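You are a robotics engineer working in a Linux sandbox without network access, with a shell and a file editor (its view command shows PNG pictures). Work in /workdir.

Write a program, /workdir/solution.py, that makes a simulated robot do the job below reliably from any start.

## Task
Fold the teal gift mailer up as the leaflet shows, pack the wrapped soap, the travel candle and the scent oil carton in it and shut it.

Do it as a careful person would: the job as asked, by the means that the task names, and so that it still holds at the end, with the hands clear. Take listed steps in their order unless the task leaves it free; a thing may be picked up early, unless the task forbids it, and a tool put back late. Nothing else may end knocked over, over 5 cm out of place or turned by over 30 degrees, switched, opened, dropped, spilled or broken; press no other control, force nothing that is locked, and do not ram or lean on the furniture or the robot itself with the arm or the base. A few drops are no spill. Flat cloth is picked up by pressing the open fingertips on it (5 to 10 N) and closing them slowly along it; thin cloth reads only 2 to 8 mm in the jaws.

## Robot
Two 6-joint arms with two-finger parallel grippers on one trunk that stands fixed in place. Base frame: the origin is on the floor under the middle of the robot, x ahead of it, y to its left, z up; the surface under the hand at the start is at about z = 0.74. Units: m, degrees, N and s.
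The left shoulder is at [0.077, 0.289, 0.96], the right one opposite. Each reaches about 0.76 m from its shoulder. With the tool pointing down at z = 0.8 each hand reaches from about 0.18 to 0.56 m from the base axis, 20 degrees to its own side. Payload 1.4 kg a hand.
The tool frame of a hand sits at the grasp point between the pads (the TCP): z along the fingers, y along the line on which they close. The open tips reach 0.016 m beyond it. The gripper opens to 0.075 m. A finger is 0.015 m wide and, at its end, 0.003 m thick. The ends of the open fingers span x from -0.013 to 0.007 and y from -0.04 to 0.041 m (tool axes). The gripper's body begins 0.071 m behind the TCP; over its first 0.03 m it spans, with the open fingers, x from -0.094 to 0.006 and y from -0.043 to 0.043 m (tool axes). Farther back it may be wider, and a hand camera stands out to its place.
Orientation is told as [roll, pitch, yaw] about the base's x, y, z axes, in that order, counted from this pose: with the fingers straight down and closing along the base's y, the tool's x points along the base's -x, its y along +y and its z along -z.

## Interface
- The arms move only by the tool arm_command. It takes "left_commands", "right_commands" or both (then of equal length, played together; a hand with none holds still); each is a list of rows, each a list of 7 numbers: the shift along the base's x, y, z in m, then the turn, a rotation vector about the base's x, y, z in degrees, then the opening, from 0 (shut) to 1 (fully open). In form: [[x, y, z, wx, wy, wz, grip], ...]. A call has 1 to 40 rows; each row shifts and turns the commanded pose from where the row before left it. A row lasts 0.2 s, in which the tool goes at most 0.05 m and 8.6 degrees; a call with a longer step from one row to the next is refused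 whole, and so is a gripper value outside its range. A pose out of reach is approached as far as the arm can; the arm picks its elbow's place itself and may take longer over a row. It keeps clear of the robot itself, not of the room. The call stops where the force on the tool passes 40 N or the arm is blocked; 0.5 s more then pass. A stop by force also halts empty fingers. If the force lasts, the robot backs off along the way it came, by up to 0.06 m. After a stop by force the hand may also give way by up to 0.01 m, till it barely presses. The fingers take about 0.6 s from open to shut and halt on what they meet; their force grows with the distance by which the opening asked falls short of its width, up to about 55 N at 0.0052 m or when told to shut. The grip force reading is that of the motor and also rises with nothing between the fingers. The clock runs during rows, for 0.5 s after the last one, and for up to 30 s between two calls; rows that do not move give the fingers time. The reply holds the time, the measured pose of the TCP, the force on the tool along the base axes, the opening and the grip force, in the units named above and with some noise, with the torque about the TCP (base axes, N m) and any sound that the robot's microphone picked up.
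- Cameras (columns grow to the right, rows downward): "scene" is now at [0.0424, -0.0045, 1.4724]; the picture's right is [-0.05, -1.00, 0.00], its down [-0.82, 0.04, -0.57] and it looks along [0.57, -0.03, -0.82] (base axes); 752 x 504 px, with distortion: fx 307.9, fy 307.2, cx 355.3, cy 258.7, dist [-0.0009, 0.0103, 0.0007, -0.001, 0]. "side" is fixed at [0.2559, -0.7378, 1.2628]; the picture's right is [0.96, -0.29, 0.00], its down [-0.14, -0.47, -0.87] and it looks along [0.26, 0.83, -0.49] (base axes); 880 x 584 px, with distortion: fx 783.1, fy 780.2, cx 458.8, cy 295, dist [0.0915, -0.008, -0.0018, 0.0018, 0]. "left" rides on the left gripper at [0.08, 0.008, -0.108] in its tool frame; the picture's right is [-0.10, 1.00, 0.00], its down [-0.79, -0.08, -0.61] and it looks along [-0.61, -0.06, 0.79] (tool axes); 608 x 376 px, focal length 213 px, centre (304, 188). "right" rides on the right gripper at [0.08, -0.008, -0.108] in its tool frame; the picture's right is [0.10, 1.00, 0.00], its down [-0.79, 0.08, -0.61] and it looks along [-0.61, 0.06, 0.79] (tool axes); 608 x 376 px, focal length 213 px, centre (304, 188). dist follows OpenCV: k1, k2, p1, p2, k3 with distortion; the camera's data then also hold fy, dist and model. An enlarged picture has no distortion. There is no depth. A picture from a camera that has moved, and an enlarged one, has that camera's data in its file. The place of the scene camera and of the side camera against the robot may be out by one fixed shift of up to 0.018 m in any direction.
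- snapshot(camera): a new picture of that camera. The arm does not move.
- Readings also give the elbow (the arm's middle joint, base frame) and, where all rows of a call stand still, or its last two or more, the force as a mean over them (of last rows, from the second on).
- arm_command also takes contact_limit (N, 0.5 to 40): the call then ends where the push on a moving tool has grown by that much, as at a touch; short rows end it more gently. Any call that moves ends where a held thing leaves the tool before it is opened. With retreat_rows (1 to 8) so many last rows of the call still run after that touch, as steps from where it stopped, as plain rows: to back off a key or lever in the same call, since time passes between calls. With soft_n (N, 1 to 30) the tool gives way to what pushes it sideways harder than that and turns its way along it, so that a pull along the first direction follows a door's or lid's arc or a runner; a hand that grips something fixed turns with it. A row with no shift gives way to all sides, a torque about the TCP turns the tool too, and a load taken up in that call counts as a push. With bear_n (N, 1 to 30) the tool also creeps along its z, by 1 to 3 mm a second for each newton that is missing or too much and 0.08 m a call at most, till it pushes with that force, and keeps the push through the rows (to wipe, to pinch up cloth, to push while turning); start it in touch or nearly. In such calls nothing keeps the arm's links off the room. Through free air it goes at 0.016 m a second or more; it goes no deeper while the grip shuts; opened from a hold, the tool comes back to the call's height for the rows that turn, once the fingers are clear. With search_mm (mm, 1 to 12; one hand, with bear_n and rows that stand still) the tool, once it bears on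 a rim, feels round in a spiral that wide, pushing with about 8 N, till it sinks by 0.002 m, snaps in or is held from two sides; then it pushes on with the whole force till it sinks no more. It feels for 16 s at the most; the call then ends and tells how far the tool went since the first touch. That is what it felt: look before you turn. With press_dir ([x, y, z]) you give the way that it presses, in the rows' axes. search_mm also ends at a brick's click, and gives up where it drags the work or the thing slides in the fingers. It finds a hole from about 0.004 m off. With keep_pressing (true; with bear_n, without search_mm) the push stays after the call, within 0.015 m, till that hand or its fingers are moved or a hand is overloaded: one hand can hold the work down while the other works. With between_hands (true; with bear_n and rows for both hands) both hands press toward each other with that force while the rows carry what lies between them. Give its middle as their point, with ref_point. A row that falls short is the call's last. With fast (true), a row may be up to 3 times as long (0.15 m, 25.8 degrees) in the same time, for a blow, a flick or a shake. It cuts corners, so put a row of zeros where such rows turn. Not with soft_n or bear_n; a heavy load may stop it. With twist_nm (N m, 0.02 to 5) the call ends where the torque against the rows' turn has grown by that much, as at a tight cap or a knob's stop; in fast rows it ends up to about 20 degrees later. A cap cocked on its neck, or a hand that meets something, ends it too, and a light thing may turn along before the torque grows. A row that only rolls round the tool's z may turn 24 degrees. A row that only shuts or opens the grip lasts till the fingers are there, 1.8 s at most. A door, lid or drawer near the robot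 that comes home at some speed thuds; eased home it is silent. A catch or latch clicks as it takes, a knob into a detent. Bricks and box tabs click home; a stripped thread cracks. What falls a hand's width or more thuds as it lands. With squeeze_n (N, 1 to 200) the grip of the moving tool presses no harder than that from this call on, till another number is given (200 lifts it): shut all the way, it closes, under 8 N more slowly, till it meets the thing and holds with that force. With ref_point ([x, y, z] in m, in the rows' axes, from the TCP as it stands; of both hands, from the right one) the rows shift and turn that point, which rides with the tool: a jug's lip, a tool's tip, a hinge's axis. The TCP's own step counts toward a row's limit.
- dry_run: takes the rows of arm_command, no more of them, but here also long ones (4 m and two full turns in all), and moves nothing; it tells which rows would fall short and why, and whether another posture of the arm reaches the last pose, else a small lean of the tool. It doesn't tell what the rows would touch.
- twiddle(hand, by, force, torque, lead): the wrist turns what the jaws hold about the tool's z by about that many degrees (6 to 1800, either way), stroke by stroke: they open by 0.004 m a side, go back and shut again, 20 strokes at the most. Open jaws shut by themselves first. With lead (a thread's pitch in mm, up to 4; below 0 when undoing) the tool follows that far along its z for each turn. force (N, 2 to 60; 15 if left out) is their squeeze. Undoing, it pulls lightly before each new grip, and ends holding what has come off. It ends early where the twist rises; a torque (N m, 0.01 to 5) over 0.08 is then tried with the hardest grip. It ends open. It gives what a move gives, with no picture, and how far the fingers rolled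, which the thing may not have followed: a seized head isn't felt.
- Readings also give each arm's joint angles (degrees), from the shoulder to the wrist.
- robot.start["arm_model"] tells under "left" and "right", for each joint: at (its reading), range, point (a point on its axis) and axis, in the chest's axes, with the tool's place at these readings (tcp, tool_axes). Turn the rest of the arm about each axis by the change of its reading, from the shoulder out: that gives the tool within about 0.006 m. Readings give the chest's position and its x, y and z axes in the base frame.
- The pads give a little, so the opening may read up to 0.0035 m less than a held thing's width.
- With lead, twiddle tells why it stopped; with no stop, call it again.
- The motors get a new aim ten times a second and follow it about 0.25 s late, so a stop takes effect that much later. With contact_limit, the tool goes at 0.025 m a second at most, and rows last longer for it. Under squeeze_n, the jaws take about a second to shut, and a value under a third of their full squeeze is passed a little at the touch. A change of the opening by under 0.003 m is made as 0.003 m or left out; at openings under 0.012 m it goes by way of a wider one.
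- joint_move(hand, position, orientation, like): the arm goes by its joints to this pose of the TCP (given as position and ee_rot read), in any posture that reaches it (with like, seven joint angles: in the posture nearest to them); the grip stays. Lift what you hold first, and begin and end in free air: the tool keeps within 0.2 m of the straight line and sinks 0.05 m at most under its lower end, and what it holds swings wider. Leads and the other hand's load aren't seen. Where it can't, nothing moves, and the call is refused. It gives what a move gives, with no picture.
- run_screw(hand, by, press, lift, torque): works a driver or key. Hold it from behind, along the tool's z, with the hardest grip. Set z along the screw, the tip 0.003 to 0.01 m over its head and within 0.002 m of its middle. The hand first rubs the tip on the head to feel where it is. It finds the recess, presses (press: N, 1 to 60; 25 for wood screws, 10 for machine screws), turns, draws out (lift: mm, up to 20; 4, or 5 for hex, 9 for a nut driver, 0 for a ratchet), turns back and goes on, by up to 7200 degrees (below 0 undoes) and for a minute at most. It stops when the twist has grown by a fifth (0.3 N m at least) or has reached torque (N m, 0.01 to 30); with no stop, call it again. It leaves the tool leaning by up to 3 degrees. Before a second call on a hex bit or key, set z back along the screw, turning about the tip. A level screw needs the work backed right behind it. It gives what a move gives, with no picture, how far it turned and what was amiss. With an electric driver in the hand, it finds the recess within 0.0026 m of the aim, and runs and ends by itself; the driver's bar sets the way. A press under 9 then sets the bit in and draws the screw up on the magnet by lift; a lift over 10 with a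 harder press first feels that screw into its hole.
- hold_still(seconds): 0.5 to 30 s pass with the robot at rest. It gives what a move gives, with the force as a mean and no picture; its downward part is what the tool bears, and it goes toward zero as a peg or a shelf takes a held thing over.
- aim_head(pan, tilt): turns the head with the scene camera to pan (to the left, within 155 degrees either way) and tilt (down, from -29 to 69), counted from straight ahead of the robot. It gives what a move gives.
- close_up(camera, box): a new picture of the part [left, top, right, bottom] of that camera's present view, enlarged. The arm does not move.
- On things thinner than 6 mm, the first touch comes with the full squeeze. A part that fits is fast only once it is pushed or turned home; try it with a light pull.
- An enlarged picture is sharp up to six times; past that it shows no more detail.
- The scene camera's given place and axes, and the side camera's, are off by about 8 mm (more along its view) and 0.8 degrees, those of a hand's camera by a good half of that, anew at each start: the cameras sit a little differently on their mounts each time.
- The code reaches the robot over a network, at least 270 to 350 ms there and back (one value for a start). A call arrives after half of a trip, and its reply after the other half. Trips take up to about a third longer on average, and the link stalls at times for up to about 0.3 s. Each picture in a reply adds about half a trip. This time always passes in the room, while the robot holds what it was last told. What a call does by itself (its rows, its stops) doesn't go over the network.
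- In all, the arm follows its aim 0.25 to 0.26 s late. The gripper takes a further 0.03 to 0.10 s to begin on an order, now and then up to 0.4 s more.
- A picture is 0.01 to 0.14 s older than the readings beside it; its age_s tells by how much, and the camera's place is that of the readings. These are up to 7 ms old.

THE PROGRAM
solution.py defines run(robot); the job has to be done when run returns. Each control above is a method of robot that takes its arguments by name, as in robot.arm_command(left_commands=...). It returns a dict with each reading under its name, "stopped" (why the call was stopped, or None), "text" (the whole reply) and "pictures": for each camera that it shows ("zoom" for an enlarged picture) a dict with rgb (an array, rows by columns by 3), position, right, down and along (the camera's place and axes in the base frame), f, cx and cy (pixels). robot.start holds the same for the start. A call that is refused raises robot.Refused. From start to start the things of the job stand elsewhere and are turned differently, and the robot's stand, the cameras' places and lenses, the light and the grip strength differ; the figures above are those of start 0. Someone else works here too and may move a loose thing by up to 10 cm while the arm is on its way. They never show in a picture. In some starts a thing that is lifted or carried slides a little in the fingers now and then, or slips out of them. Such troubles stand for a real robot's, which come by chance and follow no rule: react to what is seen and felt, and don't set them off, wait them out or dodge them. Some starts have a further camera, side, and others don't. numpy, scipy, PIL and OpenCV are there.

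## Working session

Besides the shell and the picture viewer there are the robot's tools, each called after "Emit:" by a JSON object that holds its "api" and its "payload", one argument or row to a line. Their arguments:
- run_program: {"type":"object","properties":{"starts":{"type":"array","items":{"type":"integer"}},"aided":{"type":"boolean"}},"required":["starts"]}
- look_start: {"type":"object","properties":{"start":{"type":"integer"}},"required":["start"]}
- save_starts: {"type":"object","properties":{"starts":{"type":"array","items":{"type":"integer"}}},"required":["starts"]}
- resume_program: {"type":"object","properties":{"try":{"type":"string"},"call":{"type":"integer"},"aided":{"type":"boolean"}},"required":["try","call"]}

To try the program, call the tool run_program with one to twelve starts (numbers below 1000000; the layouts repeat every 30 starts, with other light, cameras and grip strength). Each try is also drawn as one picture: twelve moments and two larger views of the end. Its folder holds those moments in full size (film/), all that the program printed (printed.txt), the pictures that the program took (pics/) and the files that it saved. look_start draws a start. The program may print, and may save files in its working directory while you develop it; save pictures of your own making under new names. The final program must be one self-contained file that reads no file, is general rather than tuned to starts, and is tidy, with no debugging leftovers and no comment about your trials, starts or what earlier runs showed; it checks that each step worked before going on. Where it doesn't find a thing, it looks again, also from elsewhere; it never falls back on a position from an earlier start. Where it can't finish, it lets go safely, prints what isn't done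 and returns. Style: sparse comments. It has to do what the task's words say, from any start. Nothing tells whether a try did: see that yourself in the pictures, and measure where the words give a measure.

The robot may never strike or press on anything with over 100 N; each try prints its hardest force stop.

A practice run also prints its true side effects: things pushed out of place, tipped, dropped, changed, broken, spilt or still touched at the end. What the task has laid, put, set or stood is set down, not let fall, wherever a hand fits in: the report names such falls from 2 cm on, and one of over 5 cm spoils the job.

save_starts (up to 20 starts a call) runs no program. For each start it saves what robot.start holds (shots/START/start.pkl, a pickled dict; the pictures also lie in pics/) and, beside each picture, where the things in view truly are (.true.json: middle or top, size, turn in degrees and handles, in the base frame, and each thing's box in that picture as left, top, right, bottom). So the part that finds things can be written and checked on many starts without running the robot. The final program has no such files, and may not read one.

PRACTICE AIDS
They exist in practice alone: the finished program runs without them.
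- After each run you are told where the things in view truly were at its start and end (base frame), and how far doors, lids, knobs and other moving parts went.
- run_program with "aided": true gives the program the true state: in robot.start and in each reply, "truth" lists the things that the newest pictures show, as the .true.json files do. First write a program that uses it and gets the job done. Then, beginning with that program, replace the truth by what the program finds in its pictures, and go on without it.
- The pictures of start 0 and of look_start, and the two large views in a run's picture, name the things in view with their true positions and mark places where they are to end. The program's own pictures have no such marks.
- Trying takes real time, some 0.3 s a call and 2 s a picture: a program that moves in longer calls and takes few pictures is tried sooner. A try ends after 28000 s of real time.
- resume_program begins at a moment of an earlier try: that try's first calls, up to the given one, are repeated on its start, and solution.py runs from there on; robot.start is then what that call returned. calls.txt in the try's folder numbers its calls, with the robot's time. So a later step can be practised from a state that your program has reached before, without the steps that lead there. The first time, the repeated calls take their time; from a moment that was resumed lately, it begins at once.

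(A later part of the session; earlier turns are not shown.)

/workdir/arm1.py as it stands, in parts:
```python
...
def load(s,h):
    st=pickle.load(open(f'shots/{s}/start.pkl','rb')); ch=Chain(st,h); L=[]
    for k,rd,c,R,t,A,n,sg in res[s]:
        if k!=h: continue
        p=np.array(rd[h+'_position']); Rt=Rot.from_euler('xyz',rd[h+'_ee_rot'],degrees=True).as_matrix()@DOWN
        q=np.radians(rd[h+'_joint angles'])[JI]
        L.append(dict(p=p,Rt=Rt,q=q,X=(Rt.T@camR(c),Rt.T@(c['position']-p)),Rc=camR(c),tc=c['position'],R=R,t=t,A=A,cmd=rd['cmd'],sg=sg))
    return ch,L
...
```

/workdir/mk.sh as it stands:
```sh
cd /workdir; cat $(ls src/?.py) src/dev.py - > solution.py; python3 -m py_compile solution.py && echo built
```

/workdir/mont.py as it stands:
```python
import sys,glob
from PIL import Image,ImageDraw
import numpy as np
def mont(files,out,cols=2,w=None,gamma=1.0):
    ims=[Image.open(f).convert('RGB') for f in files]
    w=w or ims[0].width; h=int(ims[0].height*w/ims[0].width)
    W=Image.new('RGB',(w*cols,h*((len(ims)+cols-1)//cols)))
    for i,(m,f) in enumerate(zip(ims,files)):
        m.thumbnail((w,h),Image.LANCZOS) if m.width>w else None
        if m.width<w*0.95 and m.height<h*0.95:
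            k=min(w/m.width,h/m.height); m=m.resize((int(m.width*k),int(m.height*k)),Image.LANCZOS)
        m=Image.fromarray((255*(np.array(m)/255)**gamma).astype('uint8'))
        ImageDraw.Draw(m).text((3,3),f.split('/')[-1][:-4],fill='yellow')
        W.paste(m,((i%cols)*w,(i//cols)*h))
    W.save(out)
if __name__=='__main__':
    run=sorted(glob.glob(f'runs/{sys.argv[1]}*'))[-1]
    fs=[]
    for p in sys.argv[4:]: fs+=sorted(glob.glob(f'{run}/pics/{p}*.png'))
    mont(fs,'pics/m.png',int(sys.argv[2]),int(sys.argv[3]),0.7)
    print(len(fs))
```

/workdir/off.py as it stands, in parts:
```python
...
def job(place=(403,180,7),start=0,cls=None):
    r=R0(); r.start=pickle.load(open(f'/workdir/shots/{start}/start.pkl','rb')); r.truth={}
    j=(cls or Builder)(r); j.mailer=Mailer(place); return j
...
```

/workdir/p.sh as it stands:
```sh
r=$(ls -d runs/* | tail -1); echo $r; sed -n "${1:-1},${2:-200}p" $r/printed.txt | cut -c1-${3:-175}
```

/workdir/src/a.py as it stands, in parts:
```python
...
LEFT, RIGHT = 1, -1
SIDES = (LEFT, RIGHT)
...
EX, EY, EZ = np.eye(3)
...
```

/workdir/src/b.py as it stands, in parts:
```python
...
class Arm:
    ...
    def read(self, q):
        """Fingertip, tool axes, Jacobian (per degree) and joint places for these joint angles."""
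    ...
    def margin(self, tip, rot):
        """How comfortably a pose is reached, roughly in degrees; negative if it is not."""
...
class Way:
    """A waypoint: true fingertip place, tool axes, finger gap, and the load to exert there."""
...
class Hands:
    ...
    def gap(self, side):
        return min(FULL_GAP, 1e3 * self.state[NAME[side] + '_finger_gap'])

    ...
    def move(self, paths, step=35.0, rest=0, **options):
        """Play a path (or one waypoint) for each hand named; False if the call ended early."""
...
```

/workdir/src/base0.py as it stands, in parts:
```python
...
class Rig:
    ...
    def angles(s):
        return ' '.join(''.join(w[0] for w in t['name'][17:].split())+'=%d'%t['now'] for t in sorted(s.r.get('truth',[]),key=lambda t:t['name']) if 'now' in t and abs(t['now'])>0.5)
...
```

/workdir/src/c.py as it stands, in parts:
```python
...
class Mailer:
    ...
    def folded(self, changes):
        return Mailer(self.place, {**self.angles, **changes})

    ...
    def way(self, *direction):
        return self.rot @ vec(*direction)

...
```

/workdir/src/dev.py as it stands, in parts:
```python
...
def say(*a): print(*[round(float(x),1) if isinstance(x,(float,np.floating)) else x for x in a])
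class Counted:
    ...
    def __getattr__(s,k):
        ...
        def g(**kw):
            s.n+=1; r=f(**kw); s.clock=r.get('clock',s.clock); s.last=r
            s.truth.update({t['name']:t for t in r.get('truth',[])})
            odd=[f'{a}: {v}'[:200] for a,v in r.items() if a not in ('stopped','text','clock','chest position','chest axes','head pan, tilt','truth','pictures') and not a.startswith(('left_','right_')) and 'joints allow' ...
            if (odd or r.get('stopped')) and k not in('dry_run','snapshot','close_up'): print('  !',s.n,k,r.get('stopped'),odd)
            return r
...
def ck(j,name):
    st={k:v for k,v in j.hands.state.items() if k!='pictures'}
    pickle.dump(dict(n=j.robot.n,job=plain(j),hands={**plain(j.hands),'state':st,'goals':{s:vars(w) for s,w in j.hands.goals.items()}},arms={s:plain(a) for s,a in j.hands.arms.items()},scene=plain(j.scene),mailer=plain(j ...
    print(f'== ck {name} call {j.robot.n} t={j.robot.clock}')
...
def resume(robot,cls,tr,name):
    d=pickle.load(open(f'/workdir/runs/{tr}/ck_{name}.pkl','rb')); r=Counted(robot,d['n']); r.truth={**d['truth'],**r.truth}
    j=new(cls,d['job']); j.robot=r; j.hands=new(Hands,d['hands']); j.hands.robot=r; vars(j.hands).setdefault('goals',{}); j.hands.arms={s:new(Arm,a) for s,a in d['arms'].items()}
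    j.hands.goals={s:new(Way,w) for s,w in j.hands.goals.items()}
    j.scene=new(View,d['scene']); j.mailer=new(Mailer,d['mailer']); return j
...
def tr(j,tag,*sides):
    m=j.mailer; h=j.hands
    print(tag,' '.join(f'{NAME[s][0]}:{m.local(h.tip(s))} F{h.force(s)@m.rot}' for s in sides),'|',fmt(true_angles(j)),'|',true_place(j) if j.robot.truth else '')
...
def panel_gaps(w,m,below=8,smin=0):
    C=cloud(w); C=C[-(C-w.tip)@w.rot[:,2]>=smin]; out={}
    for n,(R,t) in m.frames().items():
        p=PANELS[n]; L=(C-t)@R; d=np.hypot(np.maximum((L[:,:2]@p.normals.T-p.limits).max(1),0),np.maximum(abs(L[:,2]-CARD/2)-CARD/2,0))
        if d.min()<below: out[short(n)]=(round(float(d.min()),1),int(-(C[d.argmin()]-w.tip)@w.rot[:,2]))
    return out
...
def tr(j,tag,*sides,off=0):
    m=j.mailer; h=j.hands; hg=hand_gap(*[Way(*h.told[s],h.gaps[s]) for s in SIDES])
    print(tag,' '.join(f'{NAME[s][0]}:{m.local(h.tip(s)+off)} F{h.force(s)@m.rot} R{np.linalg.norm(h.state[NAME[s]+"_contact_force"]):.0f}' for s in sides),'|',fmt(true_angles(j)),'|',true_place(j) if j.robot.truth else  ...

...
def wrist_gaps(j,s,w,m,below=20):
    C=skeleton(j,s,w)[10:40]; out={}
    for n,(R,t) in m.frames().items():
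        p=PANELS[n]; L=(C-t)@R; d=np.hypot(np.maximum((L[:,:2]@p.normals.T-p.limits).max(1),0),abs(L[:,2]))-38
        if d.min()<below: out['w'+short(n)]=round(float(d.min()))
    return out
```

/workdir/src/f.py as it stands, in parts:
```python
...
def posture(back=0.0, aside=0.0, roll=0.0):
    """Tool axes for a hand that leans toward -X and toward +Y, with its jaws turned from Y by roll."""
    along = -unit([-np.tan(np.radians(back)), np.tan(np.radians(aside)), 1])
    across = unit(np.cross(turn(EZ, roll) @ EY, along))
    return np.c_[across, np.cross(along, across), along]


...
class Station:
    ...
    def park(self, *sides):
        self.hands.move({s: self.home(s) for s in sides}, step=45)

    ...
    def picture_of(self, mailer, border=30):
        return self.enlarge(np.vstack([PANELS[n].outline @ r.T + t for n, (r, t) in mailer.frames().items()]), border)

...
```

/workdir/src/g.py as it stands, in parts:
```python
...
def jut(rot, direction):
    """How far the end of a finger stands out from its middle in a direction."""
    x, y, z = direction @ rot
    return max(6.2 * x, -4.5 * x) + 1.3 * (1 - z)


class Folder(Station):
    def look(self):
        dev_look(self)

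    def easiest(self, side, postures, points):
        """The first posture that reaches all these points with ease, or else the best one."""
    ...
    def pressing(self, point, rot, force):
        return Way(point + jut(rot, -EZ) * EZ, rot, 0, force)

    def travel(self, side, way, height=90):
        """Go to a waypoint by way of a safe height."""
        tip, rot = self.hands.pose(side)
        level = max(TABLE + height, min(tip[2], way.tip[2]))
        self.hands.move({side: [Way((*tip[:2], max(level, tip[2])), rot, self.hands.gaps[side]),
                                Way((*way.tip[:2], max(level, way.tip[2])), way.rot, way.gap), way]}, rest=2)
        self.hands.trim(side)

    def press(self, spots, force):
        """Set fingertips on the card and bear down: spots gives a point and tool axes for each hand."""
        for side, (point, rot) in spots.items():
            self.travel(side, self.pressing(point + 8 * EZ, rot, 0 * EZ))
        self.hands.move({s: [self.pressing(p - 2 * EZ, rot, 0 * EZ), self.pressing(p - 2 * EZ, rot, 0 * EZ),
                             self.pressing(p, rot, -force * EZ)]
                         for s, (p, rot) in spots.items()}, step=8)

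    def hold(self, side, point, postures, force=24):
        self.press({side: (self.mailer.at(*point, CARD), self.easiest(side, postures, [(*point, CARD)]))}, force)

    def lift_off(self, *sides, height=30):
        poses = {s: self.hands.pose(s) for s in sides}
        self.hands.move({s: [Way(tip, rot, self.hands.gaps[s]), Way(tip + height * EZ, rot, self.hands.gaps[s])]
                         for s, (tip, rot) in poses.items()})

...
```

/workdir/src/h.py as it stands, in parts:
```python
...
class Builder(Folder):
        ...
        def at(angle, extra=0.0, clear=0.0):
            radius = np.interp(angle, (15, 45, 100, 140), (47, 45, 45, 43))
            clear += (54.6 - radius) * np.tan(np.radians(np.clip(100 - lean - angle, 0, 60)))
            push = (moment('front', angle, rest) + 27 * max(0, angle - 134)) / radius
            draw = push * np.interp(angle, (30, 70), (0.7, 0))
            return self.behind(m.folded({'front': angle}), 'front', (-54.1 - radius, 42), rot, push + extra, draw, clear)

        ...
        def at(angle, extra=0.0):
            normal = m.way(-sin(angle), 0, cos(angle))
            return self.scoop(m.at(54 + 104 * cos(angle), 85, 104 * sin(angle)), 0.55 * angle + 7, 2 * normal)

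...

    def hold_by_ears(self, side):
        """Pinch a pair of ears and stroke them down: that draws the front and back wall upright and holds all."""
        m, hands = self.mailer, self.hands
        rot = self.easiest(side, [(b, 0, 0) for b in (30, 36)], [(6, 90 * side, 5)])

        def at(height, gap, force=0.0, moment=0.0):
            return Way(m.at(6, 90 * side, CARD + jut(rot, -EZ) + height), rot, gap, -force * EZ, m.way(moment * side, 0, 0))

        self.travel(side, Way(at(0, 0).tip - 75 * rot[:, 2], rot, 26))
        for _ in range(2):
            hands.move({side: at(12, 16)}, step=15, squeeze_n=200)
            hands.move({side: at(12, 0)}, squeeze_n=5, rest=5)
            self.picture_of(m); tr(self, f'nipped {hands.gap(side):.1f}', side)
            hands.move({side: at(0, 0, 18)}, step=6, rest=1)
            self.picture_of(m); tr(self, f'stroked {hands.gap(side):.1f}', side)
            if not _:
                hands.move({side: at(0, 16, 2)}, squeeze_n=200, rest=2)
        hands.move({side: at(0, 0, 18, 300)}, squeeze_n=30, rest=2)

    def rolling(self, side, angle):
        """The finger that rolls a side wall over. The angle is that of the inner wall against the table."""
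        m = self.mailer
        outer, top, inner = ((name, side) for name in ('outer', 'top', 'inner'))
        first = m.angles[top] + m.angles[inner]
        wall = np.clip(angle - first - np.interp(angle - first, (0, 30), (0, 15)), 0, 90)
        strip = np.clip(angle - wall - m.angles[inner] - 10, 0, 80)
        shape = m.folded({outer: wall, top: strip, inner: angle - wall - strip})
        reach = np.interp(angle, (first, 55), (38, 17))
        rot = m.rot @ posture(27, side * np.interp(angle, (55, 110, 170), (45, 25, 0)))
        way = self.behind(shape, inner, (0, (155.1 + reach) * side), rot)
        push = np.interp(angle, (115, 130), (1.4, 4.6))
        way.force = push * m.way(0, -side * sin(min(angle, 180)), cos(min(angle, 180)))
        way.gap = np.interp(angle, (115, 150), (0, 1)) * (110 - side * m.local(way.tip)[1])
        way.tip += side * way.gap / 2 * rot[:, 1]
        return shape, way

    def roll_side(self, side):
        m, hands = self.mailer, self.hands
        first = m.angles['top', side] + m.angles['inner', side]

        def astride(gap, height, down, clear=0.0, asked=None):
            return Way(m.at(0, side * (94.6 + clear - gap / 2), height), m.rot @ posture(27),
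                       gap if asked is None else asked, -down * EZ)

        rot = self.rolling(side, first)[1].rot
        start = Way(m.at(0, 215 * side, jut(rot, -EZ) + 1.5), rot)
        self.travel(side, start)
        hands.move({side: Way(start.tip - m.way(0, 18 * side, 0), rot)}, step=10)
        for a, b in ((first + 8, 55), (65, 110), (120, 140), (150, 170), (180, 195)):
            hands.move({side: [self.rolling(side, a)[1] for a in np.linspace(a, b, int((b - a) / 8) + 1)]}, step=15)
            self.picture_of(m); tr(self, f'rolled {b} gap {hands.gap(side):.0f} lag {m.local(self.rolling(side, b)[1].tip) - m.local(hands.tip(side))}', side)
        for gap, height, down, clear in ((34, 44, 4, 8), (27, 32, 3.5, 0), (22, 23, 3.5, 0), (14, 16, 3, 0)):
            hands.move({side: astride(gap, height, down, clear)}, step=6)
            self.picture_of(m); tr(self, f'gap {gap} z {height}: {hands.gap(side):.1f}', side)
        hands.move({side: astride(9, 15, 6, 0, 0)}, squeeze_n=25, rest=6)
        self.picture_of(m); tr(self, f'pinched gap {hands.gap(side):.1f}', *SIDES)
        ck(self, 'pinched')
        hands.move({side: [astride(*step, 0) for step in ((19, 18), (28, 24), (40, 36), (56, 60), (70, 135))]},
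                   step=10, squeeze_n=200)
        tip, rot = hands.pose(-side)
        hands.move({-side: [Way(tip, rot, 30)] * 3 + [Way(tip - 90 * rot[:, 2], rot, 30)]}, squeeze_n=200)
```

Emit:
{"api": "resume_program", "payload": {
  "try": "039_start0",
  "call": 146,
  "aided": true
}}

```text
start 0: the program ran to its end; ended at 438 s after 40 calls; force stops 0; side effects: none; picture: runs/041_start0/film.png
truly, at the start (base frame, m): teal gift mailer middle [0.413, 0.13, 0.741], turned -81.0 degrees; wrapped soap middle [0.474, -0.154, 0.759], turned 101.0 degrees; teal gift mailer inside top [0.417, 0.131, 0.743], turned -81.0 degrees; travel candle middle [0.385, -0.163, 0.761], turned 98.0 degrees; scent oil carton middle [0.302, -0.182, 0.761], turned 93.0 degrees; teal gift mailer front wall middle [0.332, 0.117, 0.741], turned to 0.0 degrees (shut 90.0, open 0.0); teal gift mailer left front ear middle [0.316, 0.23, 0.741], turned to -0.0 degrees (shut 90.0, open 0.0); teal gift mailer right front ear middle [0.351, 0.005, 0.741], turned to -0.0 degrees (shut 90.0, open 0.0); teal gift mailer left outer wall middle [0.394, 0.249, 0.741], turned to -0.0 degrees (shut 90.0, open 0.0); teal gift mailer right outer wall middle [0.431, 0.01, 0.741], turned to -0.0 degrees (shut 90.0, open 0.0); teal gift mailer left wall top middle [0.389, 0.28, 0.741], turned to 0.0 degrees (shut 90.0, open 0.0); gift goods board middle [0.385, -0.167, 0.744], turned 98.0 degrees; teal gift mailer back wall middle [0.493, 0.143, 0.741], turned to -0.0 degrees (shut 90.0, open 0.0); teal gift mailer right wall top middle [0.436, -0.02, 0.741], turned to 0.0 degrees (shut 90.0, open 0.0); teal gift mailer left inner wall middle [0.385, 0.31, 0.741],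 turned to 0.0 degrees (shut 90.0, open 0.0); teal gift mailer left back ear middle [0.474, 0.254, 0.741], turned to 0.0 degrees (shut 90.0, open 0.0)
truly, at the end (base frame, m): teal gift mailer middle [0.391, 0.162, 0.741], turned -85.0 degrees; wrapped soap middle [0.474, -0.154, 0.759], turned 101.0 degrees; teal gift mailer inside top [0.394, 0.162, 0.743], turned -85.0 degrees; travel candle middle [0.385, -0.163, 0.761], turned 98.0 degrees; scent oil carton middle [0.302, -0.182, 0.761], turned 93.0 degrees; teal gift mailer left inner wall middle [0.376, 0.343, 0.742], turned to 0.3 degrees (shut 90.0, open 0.0); teal gift mailer left wall top middle [0.378, 0.313, 0.742], turned to 0.4 degrees (shut 90.0, open 0.0); teal gift mailer left front ear middle [0.353, 0.25, 0.768], turned to 87.9 degrees (shut 90.0, open 0.0); teal gift mailer left lid wing middle [0.446, 0.268, 0.849], turned to 10.7 degrees (shut 90.0, open 0.0); teal gift mailer left outer wall middle [0.381, 0.282, 0.742], turned to 0.0 degrees (shut 90.0, open 0.0); teal gift mailer left back ear middle [0.418, 0.263, 0.77], turned to 67.5 degrees (shut 90.0, open 0.0); teal gift mailer front wall middle [0.336, 0.157, 0.769], turned to 89.5 degrees (shut 90.0, open 0.0); teal gift mailer tuck flap middle [0.467, 0.168, 0.924], turned to -0.0 degrees (shut 90.0, open 0.0); teal gift mailer lid middle [0.458, 0.167, 0.848], turned to 0.4 degrees (shut 90.0, open 0.0); gift goods board middle [0.385, -0.167, 0.744], turned 98.0 degrees; teal gift mailer back wall middle [0.448, 0.166, 0.769], turned to 82.5 degrees (shut 90.0, open 0.0)
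truly, parts that move: teal gift mailer front wall turns from 90 (shut) to 0 (open) degrees: 0 at the start, 0 to 89.6 on the way, 89.5 at the end; teal gift mailer left front ear turns from 90 (shut) to 0 (open) degrees: -0 at the start, -0 to 91.5 on the way, 87.9 at the end; teal gift mailer right front ear turns from 90 (shut) to 0 (open) degrees: -0 at the start, -0 to 90.5 on the way, 89.5 at the end; teal gift mailer left outer wall turns from 90 (shut) to 0 (open) degrees: -0 at the start, -0 to 0.1 on the way, 0 at the end; teal gift mailer right outer wall turns from 90 (shut) to 0 (open) degrees: -0 at the start, -0.1 to 90.5 on the way, 89.7 at the end; teal gift mailer left wall top turns from 90 (shut) to 0 (open) degrees: 0 at the start, 0 to 0.4 on the way, 0.4 at the end; teal gift mailer back wall turns from 90 (shut) to 0 (open) degrees: -0 at the start, -0 to 83 on the way, 82.5 at the end; teal gift mailer right wall top turns from 90 (shut) to 0 (open) degrees: 0 at the start, 0 to 83.6 on the way, 73.1 at the end
back=82 Lfrea=74 Lbaea=69 Lwi=12 Rfrea=84 Rbaea=86 Rin=9 | [397. 164.   6.] 
nipped 2.6 l:[ 7.6 88.7 15.4] F[-1.4  0.   3.6] R0 | front=80 back=82 Lfrea=87 Lbaea=71 Lwi=12 Rfrea=84 Rbaea=86 Rin=9 | [401. 160.   5.] 
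stroked 2.9 l:[-6.9 90.6  5.4] F[  4.5  -0.2 -27.5] R25 | front=90 back=80 Lfrea=88 Lbaea=71 Lwi=12 Rfrea=84 Rbaea=86 Rin=9 | [385. 162.   7.] 
look 160 [394.4 182.9   7.5] 0.5 187 | front=90 back=80 Lfrea=88 Lbaea=71 Lwi=12 Rfrea=84 Rbaea=86 Rin=9 | [ 9.4 20.9  0.5]
== ck held call 160 t=396.3
rolled 55 gap 0 lag [-2.5  7.   2.1] r:[   2.5 -166.    42.7] F[-0.4  2.8  1. ] R3 | front=90 back=80 Lfrea=88 Lbaea=71 Lwi=12 Rfrea=84 Rbaea=86 Rou=16 Rto=14 Rin=35 | [386. 163.   7.] 
rolled 110 gap 0 lag [ 0.3 -0.3 -1.6] r:[ -0.3 -94.3  81.3] F[-0.2  0.8 -0.9] R3 | front=90 back=80 Lfrea=88 Lbaea=71 Lwi=12 Rfrea=89 Rbaea=88 Rou=84 Rto=7 Rin=23 | [386. 163.   7.] 
rolled 140 gap 22 lag [ 2.4 -5.1 -2.4] r:[ -1.4 -84.8  76.3] F[ 0.2  2.  -3.8] R4 | front=90 back=80 Lfrea=88 Lbaea=71 Lwi=12 Rfrea=90 Rbaea=90 Rou=90 Rto=21 Rin=38 | [386. 163.   7.] 
rolled 170 gap 40 lag [ 2.3 -6.1  1.2] r:[ -2.3 -84.6  65.4] F[-0.1 -0.5 -3.6] R4 | front=90 back=80 Lfrea=88 Lbaea=71 Lwi=12 Rfrea=90 Rbaea=90 Rou=90 Rto=52 Rin=40 | [386. 163.   7.] 
rolled 195 gap 40 lag [ 2.2 -4.  -1.7] r:[ -2.2 -85.5  58.7] F[ 0.5 -0.7 -4.8] R5 | front=90 back=80 Lfrea=88 Lbaea=71 Lwi=12 Rfrea=90 Rbaea=90 Rou=90 Rto=62 Rin=47 | [386. 163.   7.] 
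gap 34 z 44: 33.8 r:[ -3.1 -79.2  42. ] F[-0.1 -1.4 -2.8] R2 | front=90 back=80 Lfrea=88 Lbaea=71 Lwi=12 Rfrea=89 Rbaea=89 Rou=88 Rto=78 Rin=55 | [386. 163.   7.] 
gap 27 z 32: 26.8 r:[ -4.  -81.2  31.9] F[ 0.4 -0.4 -3.6] R4 | front=90 back=80 Lfrea=88 Lbaea=71 Lwi=12 Rfrea=90 Rbaea=92 Rou=90 Rto=81 Rin=70 | [386. 163.   7.] 
gap 22 z 23: 22.1 r:[ -5.  -84.6  18.4] F[-0.  -0.5 -2.4] R2 | front=90 back=80 Lfrea=88 Lbaea=71 Lwi=12 Rfrea=89 Rbaea=89 Rou=89 Rto=84 Rin=82 | [386. 163.   7.] 
gap 14 z 16: 14.3 r:[ -5.2 -87.1  18.8] F[ 1.3  0.1 -4.6] R6 | front=90 back=80 Lfrea=88 Lbaea=71 Lwi=12 Rfrea=90 Rbaea=90 Rou=90 Rto=70 Rin=102 | [386. 163.   7.] 
pinched gap 8.8 l:[ 9.3 92.7  5.4] F[  4.4   1.  -27.2] R26 r:[ -4.5 -89.7  16.4] F[ 0.9 -0.2 -6.9] R7 | front=90 back=80 Lfrea=88 Lbaea=71 Lwi=12 Rfrea=90 Rbaea=90 Rou=90 Rto=73 Rin=107 | [386. 163.   7.] 
== ck pinched call 182 t=425.5
look 186 [400.8 182.3   5.6] 0.6 188 | front=90 back=82 Lfrea=88 Lbaea=68 Lwi=11 Rfrea=90 Rbaea=90 Rou=90 Rto=73 Rin=106 | [ 9.8 20.3  0.6]
== ck sideR call 186 t=436.8
```

```bash
cd /workdir && sh p.sh 1 9 200
```

```text
runs/041_start0
   posture 1 (30, 0, 0) 26.3
nipped 2.6 l:[ 5.5 90.2 17.3] F[-0.2  0.2  0.5] R1 | front=74 back=72 Lfrea=92 Lbaea=86 Lwi=12 Rfrea=84 Rbaea=86 Rin=9 | [399. 164.   6.] 
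stroked 3.9 l:[  0.5 103.1   6.2] F[  1.9  -1.5 -23.2] R22 | front=83 back=82 Lfrea=74 Lbaea=69 Lwi=12 Rfrea=84 Rbaea=86 Rin=9 | [397. 164.   6.] 
nipped 2.6 l:[ 7.6 88.7 15.4] F[-1.4  0.   3.6] R0 | front=80 back=82 Lfrea=87 Lbaea=71 Lwi=12 Rfrea=84 Rbaea=86 Rin=9 | [401. 160.   5.] 
stroked 2.9 l:[-6.9 90.6  5.4] F[  4.5  -0.2 -27.5] R25 | front=90 back=80 Lfrea=88 Lbaea=71 Lwi=12 Rfrea=84 Rbaea=86 Rin=9 | [385. 162.   7.] 
look 160 [394.4 182.9   7.5] 0.5 187 | front=90 back=80 Lfrea=88 Lbaea=71 Lwi=12 Rfrea=84 Rbaea=86 Rin=9 | [ 9.4 20.9  0.5]
== ck held call 160 t=396.3
rolled 55 gap 0 lag [-2.5  7.   2.1] r:[   2.5 -166.    42.7] F[-0.4  2.8  1. ] R3 | front=90 back=80 Lfrea=88 Lbaea=71 Lwi=12 Rfrea=84 Rbaea=86 Rou=16 Rto=14 Rin=35 | [386. 163.   7.] 
rolled 110 gap 0 lag [ 0.3 -0.3 -1.6] r:[ -0.3 -94.3  81.3] F[-0.2  0.8 -0.9] R3 | front=90 back=80 Lfrea=88 Lbaea=71 Lwi=12 Rfrea=89 Rbaea=88 Rou=84 Rto=7 Rin=23 | [386. 163.   7.] 
```

```bash
cd /workdir && python3 - <<'E'
import glob
from mont import mont
f=sorted(glob.glob('runs/041_start0/pics/*.png'))
mont([f[3],f[-1]],'pics/m.png',2,900,0.7)
E
python3 - <<'E'
import pickle
d=pickle.load(open('/workdir/runs/041_start0/ck_pinched.pkl','rb'))
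s=d['hands']['state']; print(s.keys()); print(s['text'][:1500])
E
grep -il click runs/041_start0/* 2>/dev/null
```

```text
dict_keys(['stopped', 'text', 'clock', 'left_position', 'left_ee_rot', 'left_contact_force', 'left_moment', 'left_finger_gap', 'left_finger_force', 'left_joint angles', 'left_elbow', 'right_position', 'right_ee_rot', 'right_contact_force', 'right_moment', 'right_finger_gap', 'right_finger_force', 'right_joint angles', 'right_elbow', 'chest position', 'chest axes', 'head pan, tilt', 'truth', 'arm_model', "left joints allow a turn about the tool's z of", "right joints allow a turn about the tool's z of", 'left_mean force', 'right_mean force', 'taken'])
clock: 425.5
left_position: [0.3682, 0.2502, 0.7634]
left_ee_rot: [-0.5, -29.6, 6.8]
left_contact_force: [-3.1, -0.8, 25.3]
left_mean force: [-2.83, -0.23, 25.64]
left_moment: [-0.08, 0.18, 0.05]
left_finger_gap: 0.0021
left_finger_force: 26.5
left_joint angles: [11.4, 18.5, 0.0, 144.0, -11.0, 98.5, 16.0]
left_elbow: [0.162, 0.2788, 1.2099]
right_position: [0.3814, 0.0734, 0.7708]
right_ee_rot: [-1.6, -27.0, 8.1]
right_contact_force: [0.1, 0.8, 6.7]
right_mean force: [-0.26, 0.47, 7.18]
right_moment: [-0.03, -0.01, -0.03]
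right_finger_gap: 0.0088
right_finger_force: 23.6
right_joint angles: [52.6, 50.3, 0.0, 81.8, 29.1, 109.7, 41.6]
right_elbow: [0.195, -0.123, 1.1291]
right joints allow a turn about the tool's z of: [70.0, -160.0]
chest position: [-0.0003, -0.0001, 0.9599]
chest axes: [[1.0, 0.0, 0.0005], [0.0, 1.0, 0.0002], [-0.0005, -0.0002, 1.0]]
head pan, tilt: [5.9, 60.1]
```

View /workdir/pics/m.png

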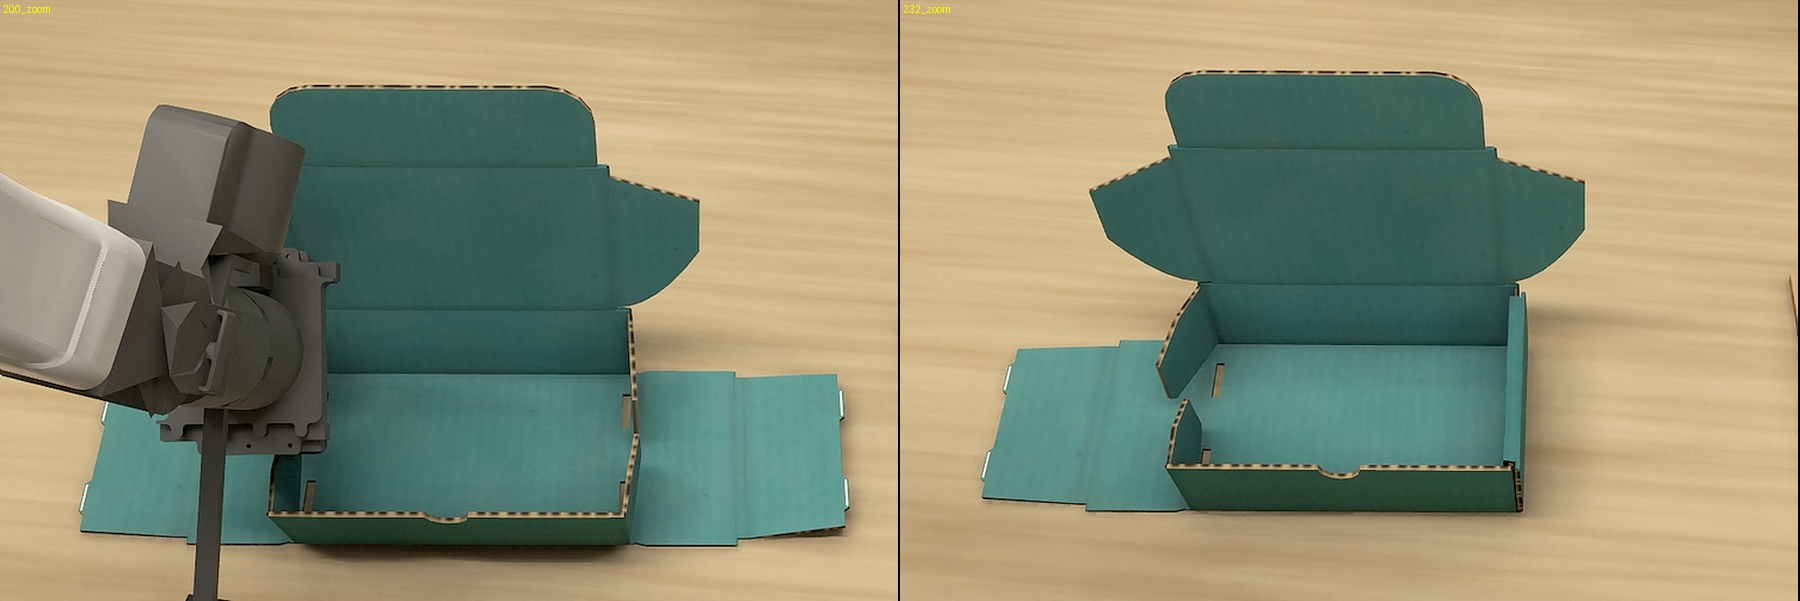

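```bash
cd /workdir
python3 - <<'E'
d=open('src/dev.py').read()
d=d.replace("            if (odd or","            odd+=[l for l in r.get('text','').split('\\n') if 'click' in l or 'thud' in l or 'sound' in l or 'heard' in l][:2]\n            if (odd or")
open('src/dev.py','w').write(d)
E
sh mk.sh <<'E'
def run(robot):
    j=resume(robot,Builder,'041_start0','sideR'); h=j.hands; m=j.mailer
    rot=m.rot@posture(30,-15,90)
    say(h.arms[RIGHT].margin(m.at(5,-89,58),rot))
    p=m.at(5,-88.5,58)
    j.press({RIGHT:(p,rot)},4); j.picture_of(m); tr(j,'4',RIGHT)
    for f in (8,14,20,28):
        h.move({RIGHT:j.pressing(p,rot,-f*EZ)},rest=3); j.picture_of(m); tr(j,f,RIGHT)
    j.lift_off(RIGHT); j.park(RIGHT); j.look()
    j.robot.close_up(camera='side',box=[200,200,600,460]); tr(j,'side')
E
```

```text
built
```

Emit:
{"api": "resume_program", "payload": {
  "try": "041_start0",
  "call": 186,
  "aided": true
}}

```text
start 0: the program ran to its end; ended at 462 s after 15 calls; force stops 0; side effects: none; picture: runs/042_start0/film.png
truly, at the start (base frame, m): teal gift mailer middle [0.413, 0.13, 0.741], turned -81.0 degrees; wrapped soap middle [0.474, -0.154, 0.759], turned 101.0 degrees; teal gift mailer inside top [0.417, 0.131, 0.743], turned -81.0 degrees; travel candle middle [0.385, -0.163, 0.761], turned 98.0 degrees; scent oil carton middle [0.302, -0.182, 0.761], turned 93.0 degrees; teal gift mailer front wall middle [0.332, 0.117, 0.741], turned to 0.0 degrees (shut 90.0, open 0.0); teal gift mailer left front ear middle [0.316, 0.23, 0.741], turned to -0.0 degrees (shut 90.0, open 0.0); teal gift mailer right front ear middle [0.351, 0.005, 0.741], turned to -0.0 degrees (shut 90.0, open 0.0); teal gift mailer left outer wall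 middle [0.394, 0.249, 0.741], turned to -0.0 degrees (shut 90.0, open 0.0); teal gift mailer right outer wall middle [0.431, 0.01, 0.741], turned to -0.0 degrees (shut 90.0, open 0.0); teal gift mailer left wall top middle [0.389, 0.28, 0.741], turned to 0.0 degrees (shut 90.0, open 0.0); gift goods board middle [0.385, -0.167, 0.744], turned 98.0 degrees; teal gift mailer back wall middle [0.493, 0.143, 0.741], turned to -0.0 degrees (shut 90.0, open 0.0); teal gift mailer right wall top middle [0.436, -0.02, 0.741], turned to 0.0 degrees (shut 90.0, open 0.0); teal gift mailer left inner wall middle [0.385, 0.31, 0.741], turned to 0.0 degrees (shut 90.0, open 0.0); teal gift mailer left back ear middle [0.474, 0.254, 0.741], turned to 0.0 degrees (shut 90.0, open 0.0)
truly, at the end (base frame, m): teal gift mailer middle [0.391, 0.162, 0.741], turned -85.0 degrees; wrapped soap middle [0.474, -0.154, 0.759], turned 101.0 degrees; teal gift mailer inside top [0.395, 0.162, 0.743], turned -85.0 degrees; travel candle middle [0.385, -0.163, 0.761], turned 98.0 degrees; scent oil carton middle [0.302, -0.182, 0.761], turned 93.0 degrees; teal gift mailer left inner wall middle [0.376, 0.343, 0.742], turned to 0.2 degrees (shut 90.0, open 0.0); teal gift mailer left wall top middle [0.379, 0.313, 0.742], turned to 0.3 degrees (shut 90.0, open 0.0); teal gift mailer left lid wing middle [0.437, 0.267, 0.85], turned to 10.7 degrees (shut 90.0, open 0.0); teal gift mailer left front ear middle [0.353, 0.25, 0.768], turned to 87.8 degrees (shut 90.0, open 0.0); teal gift mailer left outer wall middle [0.381, 0.282, 0.742], turned to 0.0 degrees (shut 90.0, open 0.0); teal gift mailer left back ear middle [0.416, 0.263, 0.769], turned to 67.7 degrees (shut 90.0, open 0.0);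 teal gift mailer front wall middle [0.337, 0.157, 0.769], turned to 88.8 degrees (shut 90.0, open 0.0); teal gift mailer tuck flap middle [0.451, 0.167, 0.925], turned to -0.0 degrees (shut 90.0, open 0.0); teal gift mailer lid middle [0.449, 0.166, 0.849], turned to 0.4 degrees (shut 90.0, open 0.0); gift goods board middle [0.385, -0.167, 0.744], turned 98.0 degrees; teal gift mailer back wall middle [0.446, 0.166, 0.769], turned to 87.7 degrees (shut 90.0, open 0.0)
truly, parts that move: teal gift mailer front wall turns from 90 (shut) to 0 (open) degrees: 0 at the start, 0 to 89.6 on the way, 88.8 at the end; teal gift mailer left front ear turns from 90 (shut) to 0 (open) degrees: -0 at the start, -0 to 91.5 on the way, 87.8 at the end; teal gift mailer right front ear turns from 90 (shut) to 0 (open) degrees: -0 at the start, -0 to 90.5 on the way, 89.5 at the end; teal gift mailer left outer wall turns from 90 (shut) to 0 (open) degrees: -0 at the start, -0 to 0.1 on the way, 0 at the end; teal gift mailer right outer wall turns from 90 (shut) to 0 (open) degrees: -0 at the start, -0 to 90.5 on the way, 89.5 at the end; teal gift mailer left wall top turns from 90 (shut) to 0 (open) degrees: 0 at the start, 0 to 0.4 on the way, 0.3 at the end; teal gift mailer back wall turns from 90 (shut) to 0 (open) degrees: -0 at the start, -0 to 87.7 on the way, 87.7 at the end; teal gift mailer right wall top turns from 90 (shut) to 0 (open) degrees: 0 at the start, 0 to 83.6 on the way, 80.4 at the end
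46.8
4 r:[  3.7 -89.2  61. ] F[ 0.7  0.2 -4.5] R6 | front=89 back=83 Lfrea=88 Lbaea=68 Lwi=11 Rfrea=90 Rbaea=90 Rou=90 Rto=75 Rin=104 | [391. 162.   5.] 
8 r:[  4.8 -88.9  61.5] F[ 0.1 -0.2 -8.2] R8 | front=89 back=83 Lfrea=88 Lbaea=68 Lwi=11 Rfrea=90 Rbaea=90 Rou=90 Rto=77 Rin=102 | [391. 162.   5.] 
14 r:[  4.8 -89.1  62.1] F[  0.3  -0.  -14.6] R14 | front=89 back=83 Lfrea=88 Lbaea=68 Lwi=11 Rfrea=90 Rbaea=90 Rou=90 Rto=79 Rin=100 | [391. 162.   5.] 
20 r:[  4.  -89.2  61.4] F[  0.3  -0.1 -20.8] R20 | front=89 back=83 Lfrea=88 Lbaea=68 Lwi=11 Rfrea=90 Rbaea=90 Rou=90 Rto=80 Rin=99 | [391. 162.   5.] 
  ! 196 arm_command None ['heard: click, click', 'heard: click, click']
28 r:[  3.7 -89.6  58.1] F[ -0.8  -0.7 -27.9] R27 | front=89 back=88 Lfrea=88 Lbaea=68 Lwi=11 Rfrea=90 Rbaea=90 Rou=90 Rto=80 Rin=99 | [391. 162.   5.] 
look 200 [401.4 182.4   5.6] 0.5 184 | front=89 back=88 Lfrea=88 Lbaea=68 Lwi=11 Rfrea=90 Rbaea=90 Rou=90 Rto=80 Rin=99 | [10.4 20.4  0.6]
side  | front=89 back=88 Lfrea=88 Lbaea=68 Lwi=11 Rfrea=90 Rbaea=90 Rou=90 Rto=80 Rin=99 | [391. 162.   5.]
```

```bash
cd /workdir
python3 - <<'E'
h=open('src/h.py').read()
h=h.replace(h[h.index('    def hold_by_ears'):h.index('    def rolling(')],'''    def square_walls(self, side):
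        """Two fingertips on the edges of a pair of ears draw the front and back wall upright."""
        m = self.mailer

        def at(share, force=0.0, lift=0.0):
            rot = m.rot @ posture(4 + 9 * share, 10 * side, -90 * side)
            return Way(m.at(-2 - 3 * share, 89.8 * side, 55 - 11 * share + lift), rot, 62 - 40 * share, -force * EZ)

        self.travel(side, at(0, lift=20), height=110)
        self.hands.move({side: [at(0)] + [at(share, 9) for share in np.linspace(0, 1, 6)]}, step=8, rest=2)
        self.picture_of(m); tr(self, 'drawn', side)
        self.hands.move({side: [at(1, lift=6), at(1, lift=65)]}, step=20)

''')
h=h[:h.index('    def roll_side(')]+'''    def roll_side(self, side):
        m, hands = self.mailer, self.hands
        self.hold(-side, (5, -58 * side), [(b, -15 * side, 0) for b in (30, 36, 42)], 20)
        self.look()
        first = m.angles['top', side] + m.angles['inner', side]

        def astride(gap, height, down=0.0, clear=0.0, asked=None):
            return Way(m.at(0, side * (94.6 + clear - gap / 2), height), m.rot @ posture(27),
                       gap if asked is None else asked, -down * EZ)

        rot = self.rolling(side, first)[1].rot
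        start = Way(m.at(0, 215 * side, jut(rot, -EZ) + 1.5), rot)
        self.travel(side, start)
        hands.move({side: Way(start.tip - m.way(0, 18 * side, 0), rot)}, step=10)
        hands.move({side: [self.rolling(side, a)[1] for a in np.linspace(first + 8, 195, 24)]}, step=15)
        self.picture_of(m); tr(self, f'rolled', side)
        hands.move({side: [astride(34, 44, 4, 8), astride(27, 34, 3.5), astride(22, 28, 3.5), astride(13, 27, 3)]}, step=5)
        self.picture_of(m); tr(self, f'astride {hands.gap(side):.1f}', side)
        hands.move({side: astride(9, 27, 3, asked=0)}, squeeze_n=7, rest=5)
        self.picture_of(m); tr(self, f'pinched {hands.gap(side):.1f}', side)
        hands.move({side: [astride(9, 24, 10, asked=0), astride(9, 18, 18, asked=0)]}, step=4, rest=2)
        self.picture_of(m); tr(self, f'stroked {hands.gap(side):.1f}', *SIDES)
        ck(self, 'pinched')
        hands.move({side: [astride(*step) for step in ((9, 18), (19, 18), (28, 24), (40, 36), (56, 60), (70, 135))]},
                   step=10, squeeze_n=200)
        self.lift_off(-side, height=70)

    def seat_side(self, side):
        """Press on the top of a rolled wall till its tabs click."""
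        point = self.mailer.at(3, 88.5 * side, 58)
        rot = self.easiest(side, [(b, 15 * side, -90 * side) for b in (25, 32)], [(3, 88.5 * side, 58)])
        self.press({side: (point, rot)}, 8)
        for force in (15, 22, 28, 33):
            self.hands.move({side: self.pressing(point, rot, -force * EZ)}, step=6, rest=2)
            self.picture_of(self.mailer); tr(self, force, side)
        self.lift_off(side)
'''
open('src/h.py','w').write(h)
E
python3 - <<'E'
from off import *
j=job((410,182,6)); 
for share,back in ((0,72),(0.5,82),(1,92)):
    m=j.mailer.folded({'front':back,'back':back,('wing',LEFT):12,**{(k,s):88 for k in('front ear','back ear') for s in SIDES}}); side=LEFT
    w=Way(m.at(-2-3*share,89.8,55-11*share),m.rot@posture(4+9*share,10,-90),62-40*share)
    print(share,panel_gaps(w,m,12),wrist_gaps(j,LEFT,w,m,60),j.hands.arms[LEFT].margin(w.tip,w.rot))
E
sh mk.sh <<'E'
def run(robot):
    j=resume(robot,Builder,'039_start0','priedR'); h=j.hands; m=j.mailer
    j.square_walls(LEFT); j.park(LEFT); j.look(); ck(j,'squared')
    j.roll_side(RIGHT); j.park(*SIDES); j.look(); ck(j,'rolledR')
    if m.angles['inner',RIGHT]>85:
        j.seat_side(RIGHT); j.park(RIGHT); j.look(); ck(j,'sideR')
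E
```

```text
0 {'Lfrea': (0.0, 0), 'Lbaea': (2.4, 0)} {'wtuck': 50} 41.727005538095554
0.5 {'Lfrea': (0.0, 0), 'Lbaea': (3.4, 0)} {'wtuck': 28} 43.02660208261554
1 {'Lfrea': (0.0, 3), 'Lbaea': (5.8, 0)} {'wlid': 51, 'wtuck': 10, 'wLwi': 51} 44.30782921397717
built
```

Emit:
{"api": "resume_program", "payload": {
  "try": "039_start0",
  "call": 146,
  "aided": true
}}

```text
start 0: the program ran to its end; ended at 432 s after 24 calls; force stops 0; side effects: gift mailer is still touched; picture: runs/043_start0/film.png
truly, at the start (base frame, m): teal gift mailer middle [0.413, 0.13, 0.741], turned -81.0 degrees; wrapped soap middle [0.474, -0.154, 0.759], turned 101.0 degrees; teal gift mailer inside top [0.417, 0.131, 0.743], turned -81.0 degrees; travel candle middle [0.385, -0.163, 0.761], turned 98.0 degrees; scent oil carton middle [0.302, -0.182, 0.761], turned 93.0 degrees; teal gift mailer front wall middle [0.332, 0.117, 0.741], turned to 0.0 degrees (shut 90.0, open 0.0); teal gift mailer left front ear middle [0.316, 0.23, 0.741], turned to -0.0 degrees (shut 90.0, open 0.0); teal gift mailer right front ear middle [0.351, 0.005, 0.741], turned to -0.0 degrees (shut 90.0, open 0.0); teal gift mailer left outer wall middle [0.394, 0.249, 0.741], turned to -0.0 degrees (shut 90.0, open 0.0); teal gift mailer right outer wall middle [0.431, 0.01, 0.741], turned to -0.0 degrees (shut 90.0, open 0.0); teal gift mailer left wall top middle [0.389, 0.28, 0.741], turned to 0.0 degrees (shut 90.0, open 0.0); gift goods board middle [0.385, -0.167, 0.744], turned 98.0 degrees; teal gift mailer back wall middle [0.493, 0.143, 0.741], turned to -0.0 degrees (shut 90.0, open 0.0); teal gift mailer right wall top middle [0.436, -0.02, 0.741], turned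 to 0.0 degrees (shut 90.0, open 0.0); teal gift mailer left inner wall middle [0.385, 0.31, 0.741], turned to 0.0 degrees (shut 90.0, open 0.0); teal gift mailer left back ear middle [0.474, 0.254, 0.741], turned to 0.0 degrees (shut 90.0, open 0.0)
truly, at the end (base frame, m): teal gift mailer middle [0.389, 0.168, 0.741], turned -82.0 degrees; wrapped soap middle [0.474, -0.154, 0.759], turned 101.0 degrees; teal gift mailer inside top [0.393, 0.168, 0.743], turned -82.0 degrees; travel candle middle [0.385, -0.163, 0.761], turned 98.0 degrees; scent oil carton middle [0.302, -0.182, 0.761], turned 93.0 degrees; teal gift mailer left front ear middle [0.341, 0.255, 0.771], turned to 81.5 degrees (shut 90.0, open 0.0); teal gift mailer left back ear middle [0.41, 0.269, 0.77], turned to 71.8 degrees (shut 90.0, open 0.0); teal gift mailer left outer wall middle [0.372, 0.288, 0.742], turned to 0.1 degrees (shut 90.0, open 0.0); teal gift mailer front wall middle [0.331, 0.159, 0.768], turned to 80.8 degrees (shut 90.0, open 0.0); teal gift mailer right inner wall middle [0.404, 0.066, 0.802], turned to 65.7 degrees (shut 90.0, open 0.0); teal gift mailer back wall middle [0.446, 0.176, 0.769], turned to 82.7 degrees (shut 90.0, open 0.0); teal gift mailer left wall top middle [0.367, 0.318, 0.742], turned to 0.4 degrees (shut 90.0, open 0.0); teal gift mailer right wall top middle [0.407, 0.041, 0.788], turned to 38.7 degrees (shut 90.0, open 0.0); teal gift mailer right lid wing middle [0.471, 0.077, 0.849], turned to 0.1 degrees (shut 90.0, open 0.0); teal gift mailer right front ear middle [0.368, 0.071, 0.771], turned to 84.0 degrees (shut 90.0, open 0.0); teal gift mailer left lid wing middle [0.438, 0.277, 0.849], turned to 12.2 degrees (shut 90.0, open 0.0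)
truly, parts that move: teal gift mailer front wall turns from 90 (shut) to 0 (open) degrees: 0 at the start, 0 to 91.5 on the way, 80.8 at the end; teal gift mailer left front ear turns from 90 (shut) to 0 (open) degrees: -0 at the start, -0 to 90.1 on the way, 81.5 at the end; teal gift mailer right front ear turns from 90 (shut) to 0 (open) degrees: -0 at the start, -0 to 91.5 on the way, 84 at the end; teal gift mailer left outer wall turns from 90 (shut) to 0 (open) degrees: -0 at the start, -0 to 0.2 on the way, 0.1 at the end; teal gift mailer right outer wall turns from 90 (shut) to 0 (open) degrees: -0 at the start, -0 to 90.3 on the way, 90.3 at the end; teal gift mailer left wall top turns from 90 (shut) to 0 (open) degrees: 0 at the start, 0 to 0.4 on the way, 0.4 at the end; teal gift mailer back wall turns from 90 (shut) to 0 (open) degrees: -0 at the start, -0 to 86.4 on the way, 82.7 at the end; teal gift mailer right wall top turns from 90 (shut) to 0 (open) degrees: 0 at the start, -0.3 to 68.7 on the way, 38.7 at the end
drawn l:[ 1.  96.1 43.4] F[-1.4 -1.3 -6.5] R7 | front=92 back=86 Lfrea=78 Lbaea=71 Lwi=12 Rfrea=84 Rbaea=86 Rin=9 | [396. 164.   7.] 
look 152 [405.3 184.5   7.8] 0.5 200 | front=81 back=85 Lfrea=82 Lbaea=72 Lwi=12 Rfrea=84 Rbaea=86 Rin=9 | [ 9.3 20.5  0.8]
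== ck squared call 152 t=383.2
   posture 1 (30, 15, 0) 24.2
  ! 154 arm_command None ["left hand out of reach, approached as far as the arm can: row 17 (row 17: the arm would meet the robot's body; short by 0.007 m and 1.0 degrees)"]
look 155 [404.4 184.8   7.9] 0.4 147 | front=81 back=85 Lfrea=82 Lbaea=72 Lwi=12 Rfrea=84 Rbaea=86 Rin=9 | [ 9.4 20.8  0.9]
rolled r:[ -1.4 -83.9  58.1] F[ 0.2 -1.  -4.4] R4 | front=81 back=84 Lfrea=82 Lbaea=72 Lwi=12 Rfrea=92 Rbaea=90 Rou=90 Rto=66 Rin=43 | [395. 166.   8.] 
  ! 160 arm_command stopped in row 8 (right hand): the held thing left the tool; the commanded pose is now the measured one []
  ! 161 arm_command None ["left hand out of reach, approached as far as the arm can: row 20 (row 20: the arm would meet the robot's body; short by 0.004 m and 1.0 degrees)"]
astride 13.0 r:[ -3.9 -86.9  20.8] F[0. 0. 0.] R2 | front=82 back=84 Lfrea=82 Lbaea=72 Lwi=12 Rfrea=89 Rbaea=89 Rou=90 Rto=68 Rin=106 | [396. 167.   8.] 
pinched 8.6 r:[ -6.9 -89.5  16. ] F[-0.6 -0.9  0.1] R1 | front=82 back=84 Lfrea=82 Lbaea=72 Lwi=12 Rfrea=90 Rbaea=90 Rou=90 Rto=69 Rin=111 | [396. 166.   8.] 
stroked 8.6 l:[ 0.1 60.9  2.2] F[-0.1  0.   0.1] R12 r:[ -7.4 -88.4  17.3] F[  1.   -0.2 -19.1] R22 | front=82 back=84 Lfrea=82 Lbaea=72 Lwi=12 Rfrea=90 Rbaea=90 Rou=90 Rto=68 Rin=112 | [396. 166.   8.] 
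== ck pinched call 166 t=422.6
  ! 168 arm_command None ["left hand out of reach, approached as far as the arm can: row 2 (row 2: the arm would meet the robot's body; short by 0.028 m and 0.0 degrees)"]
  ! 169 arm_command None ["left hand out of reach, approached as far as the arm can: row 1 (row 1: the arm would meet the robot's body; short by 0.024 m and 2.0 degrees)"]
look 170 [398.9 182.9   8.9] 0.2 67 | front=81 back=83 Lfrea=82 Lbaea=72 Lwi=12 Rfrea=84 Rbaea=90 Rou=90 Rto=39 Rin=66 | [ 9.9 14.9  0.9]
== ck rolledR call 170 t=431.6
```

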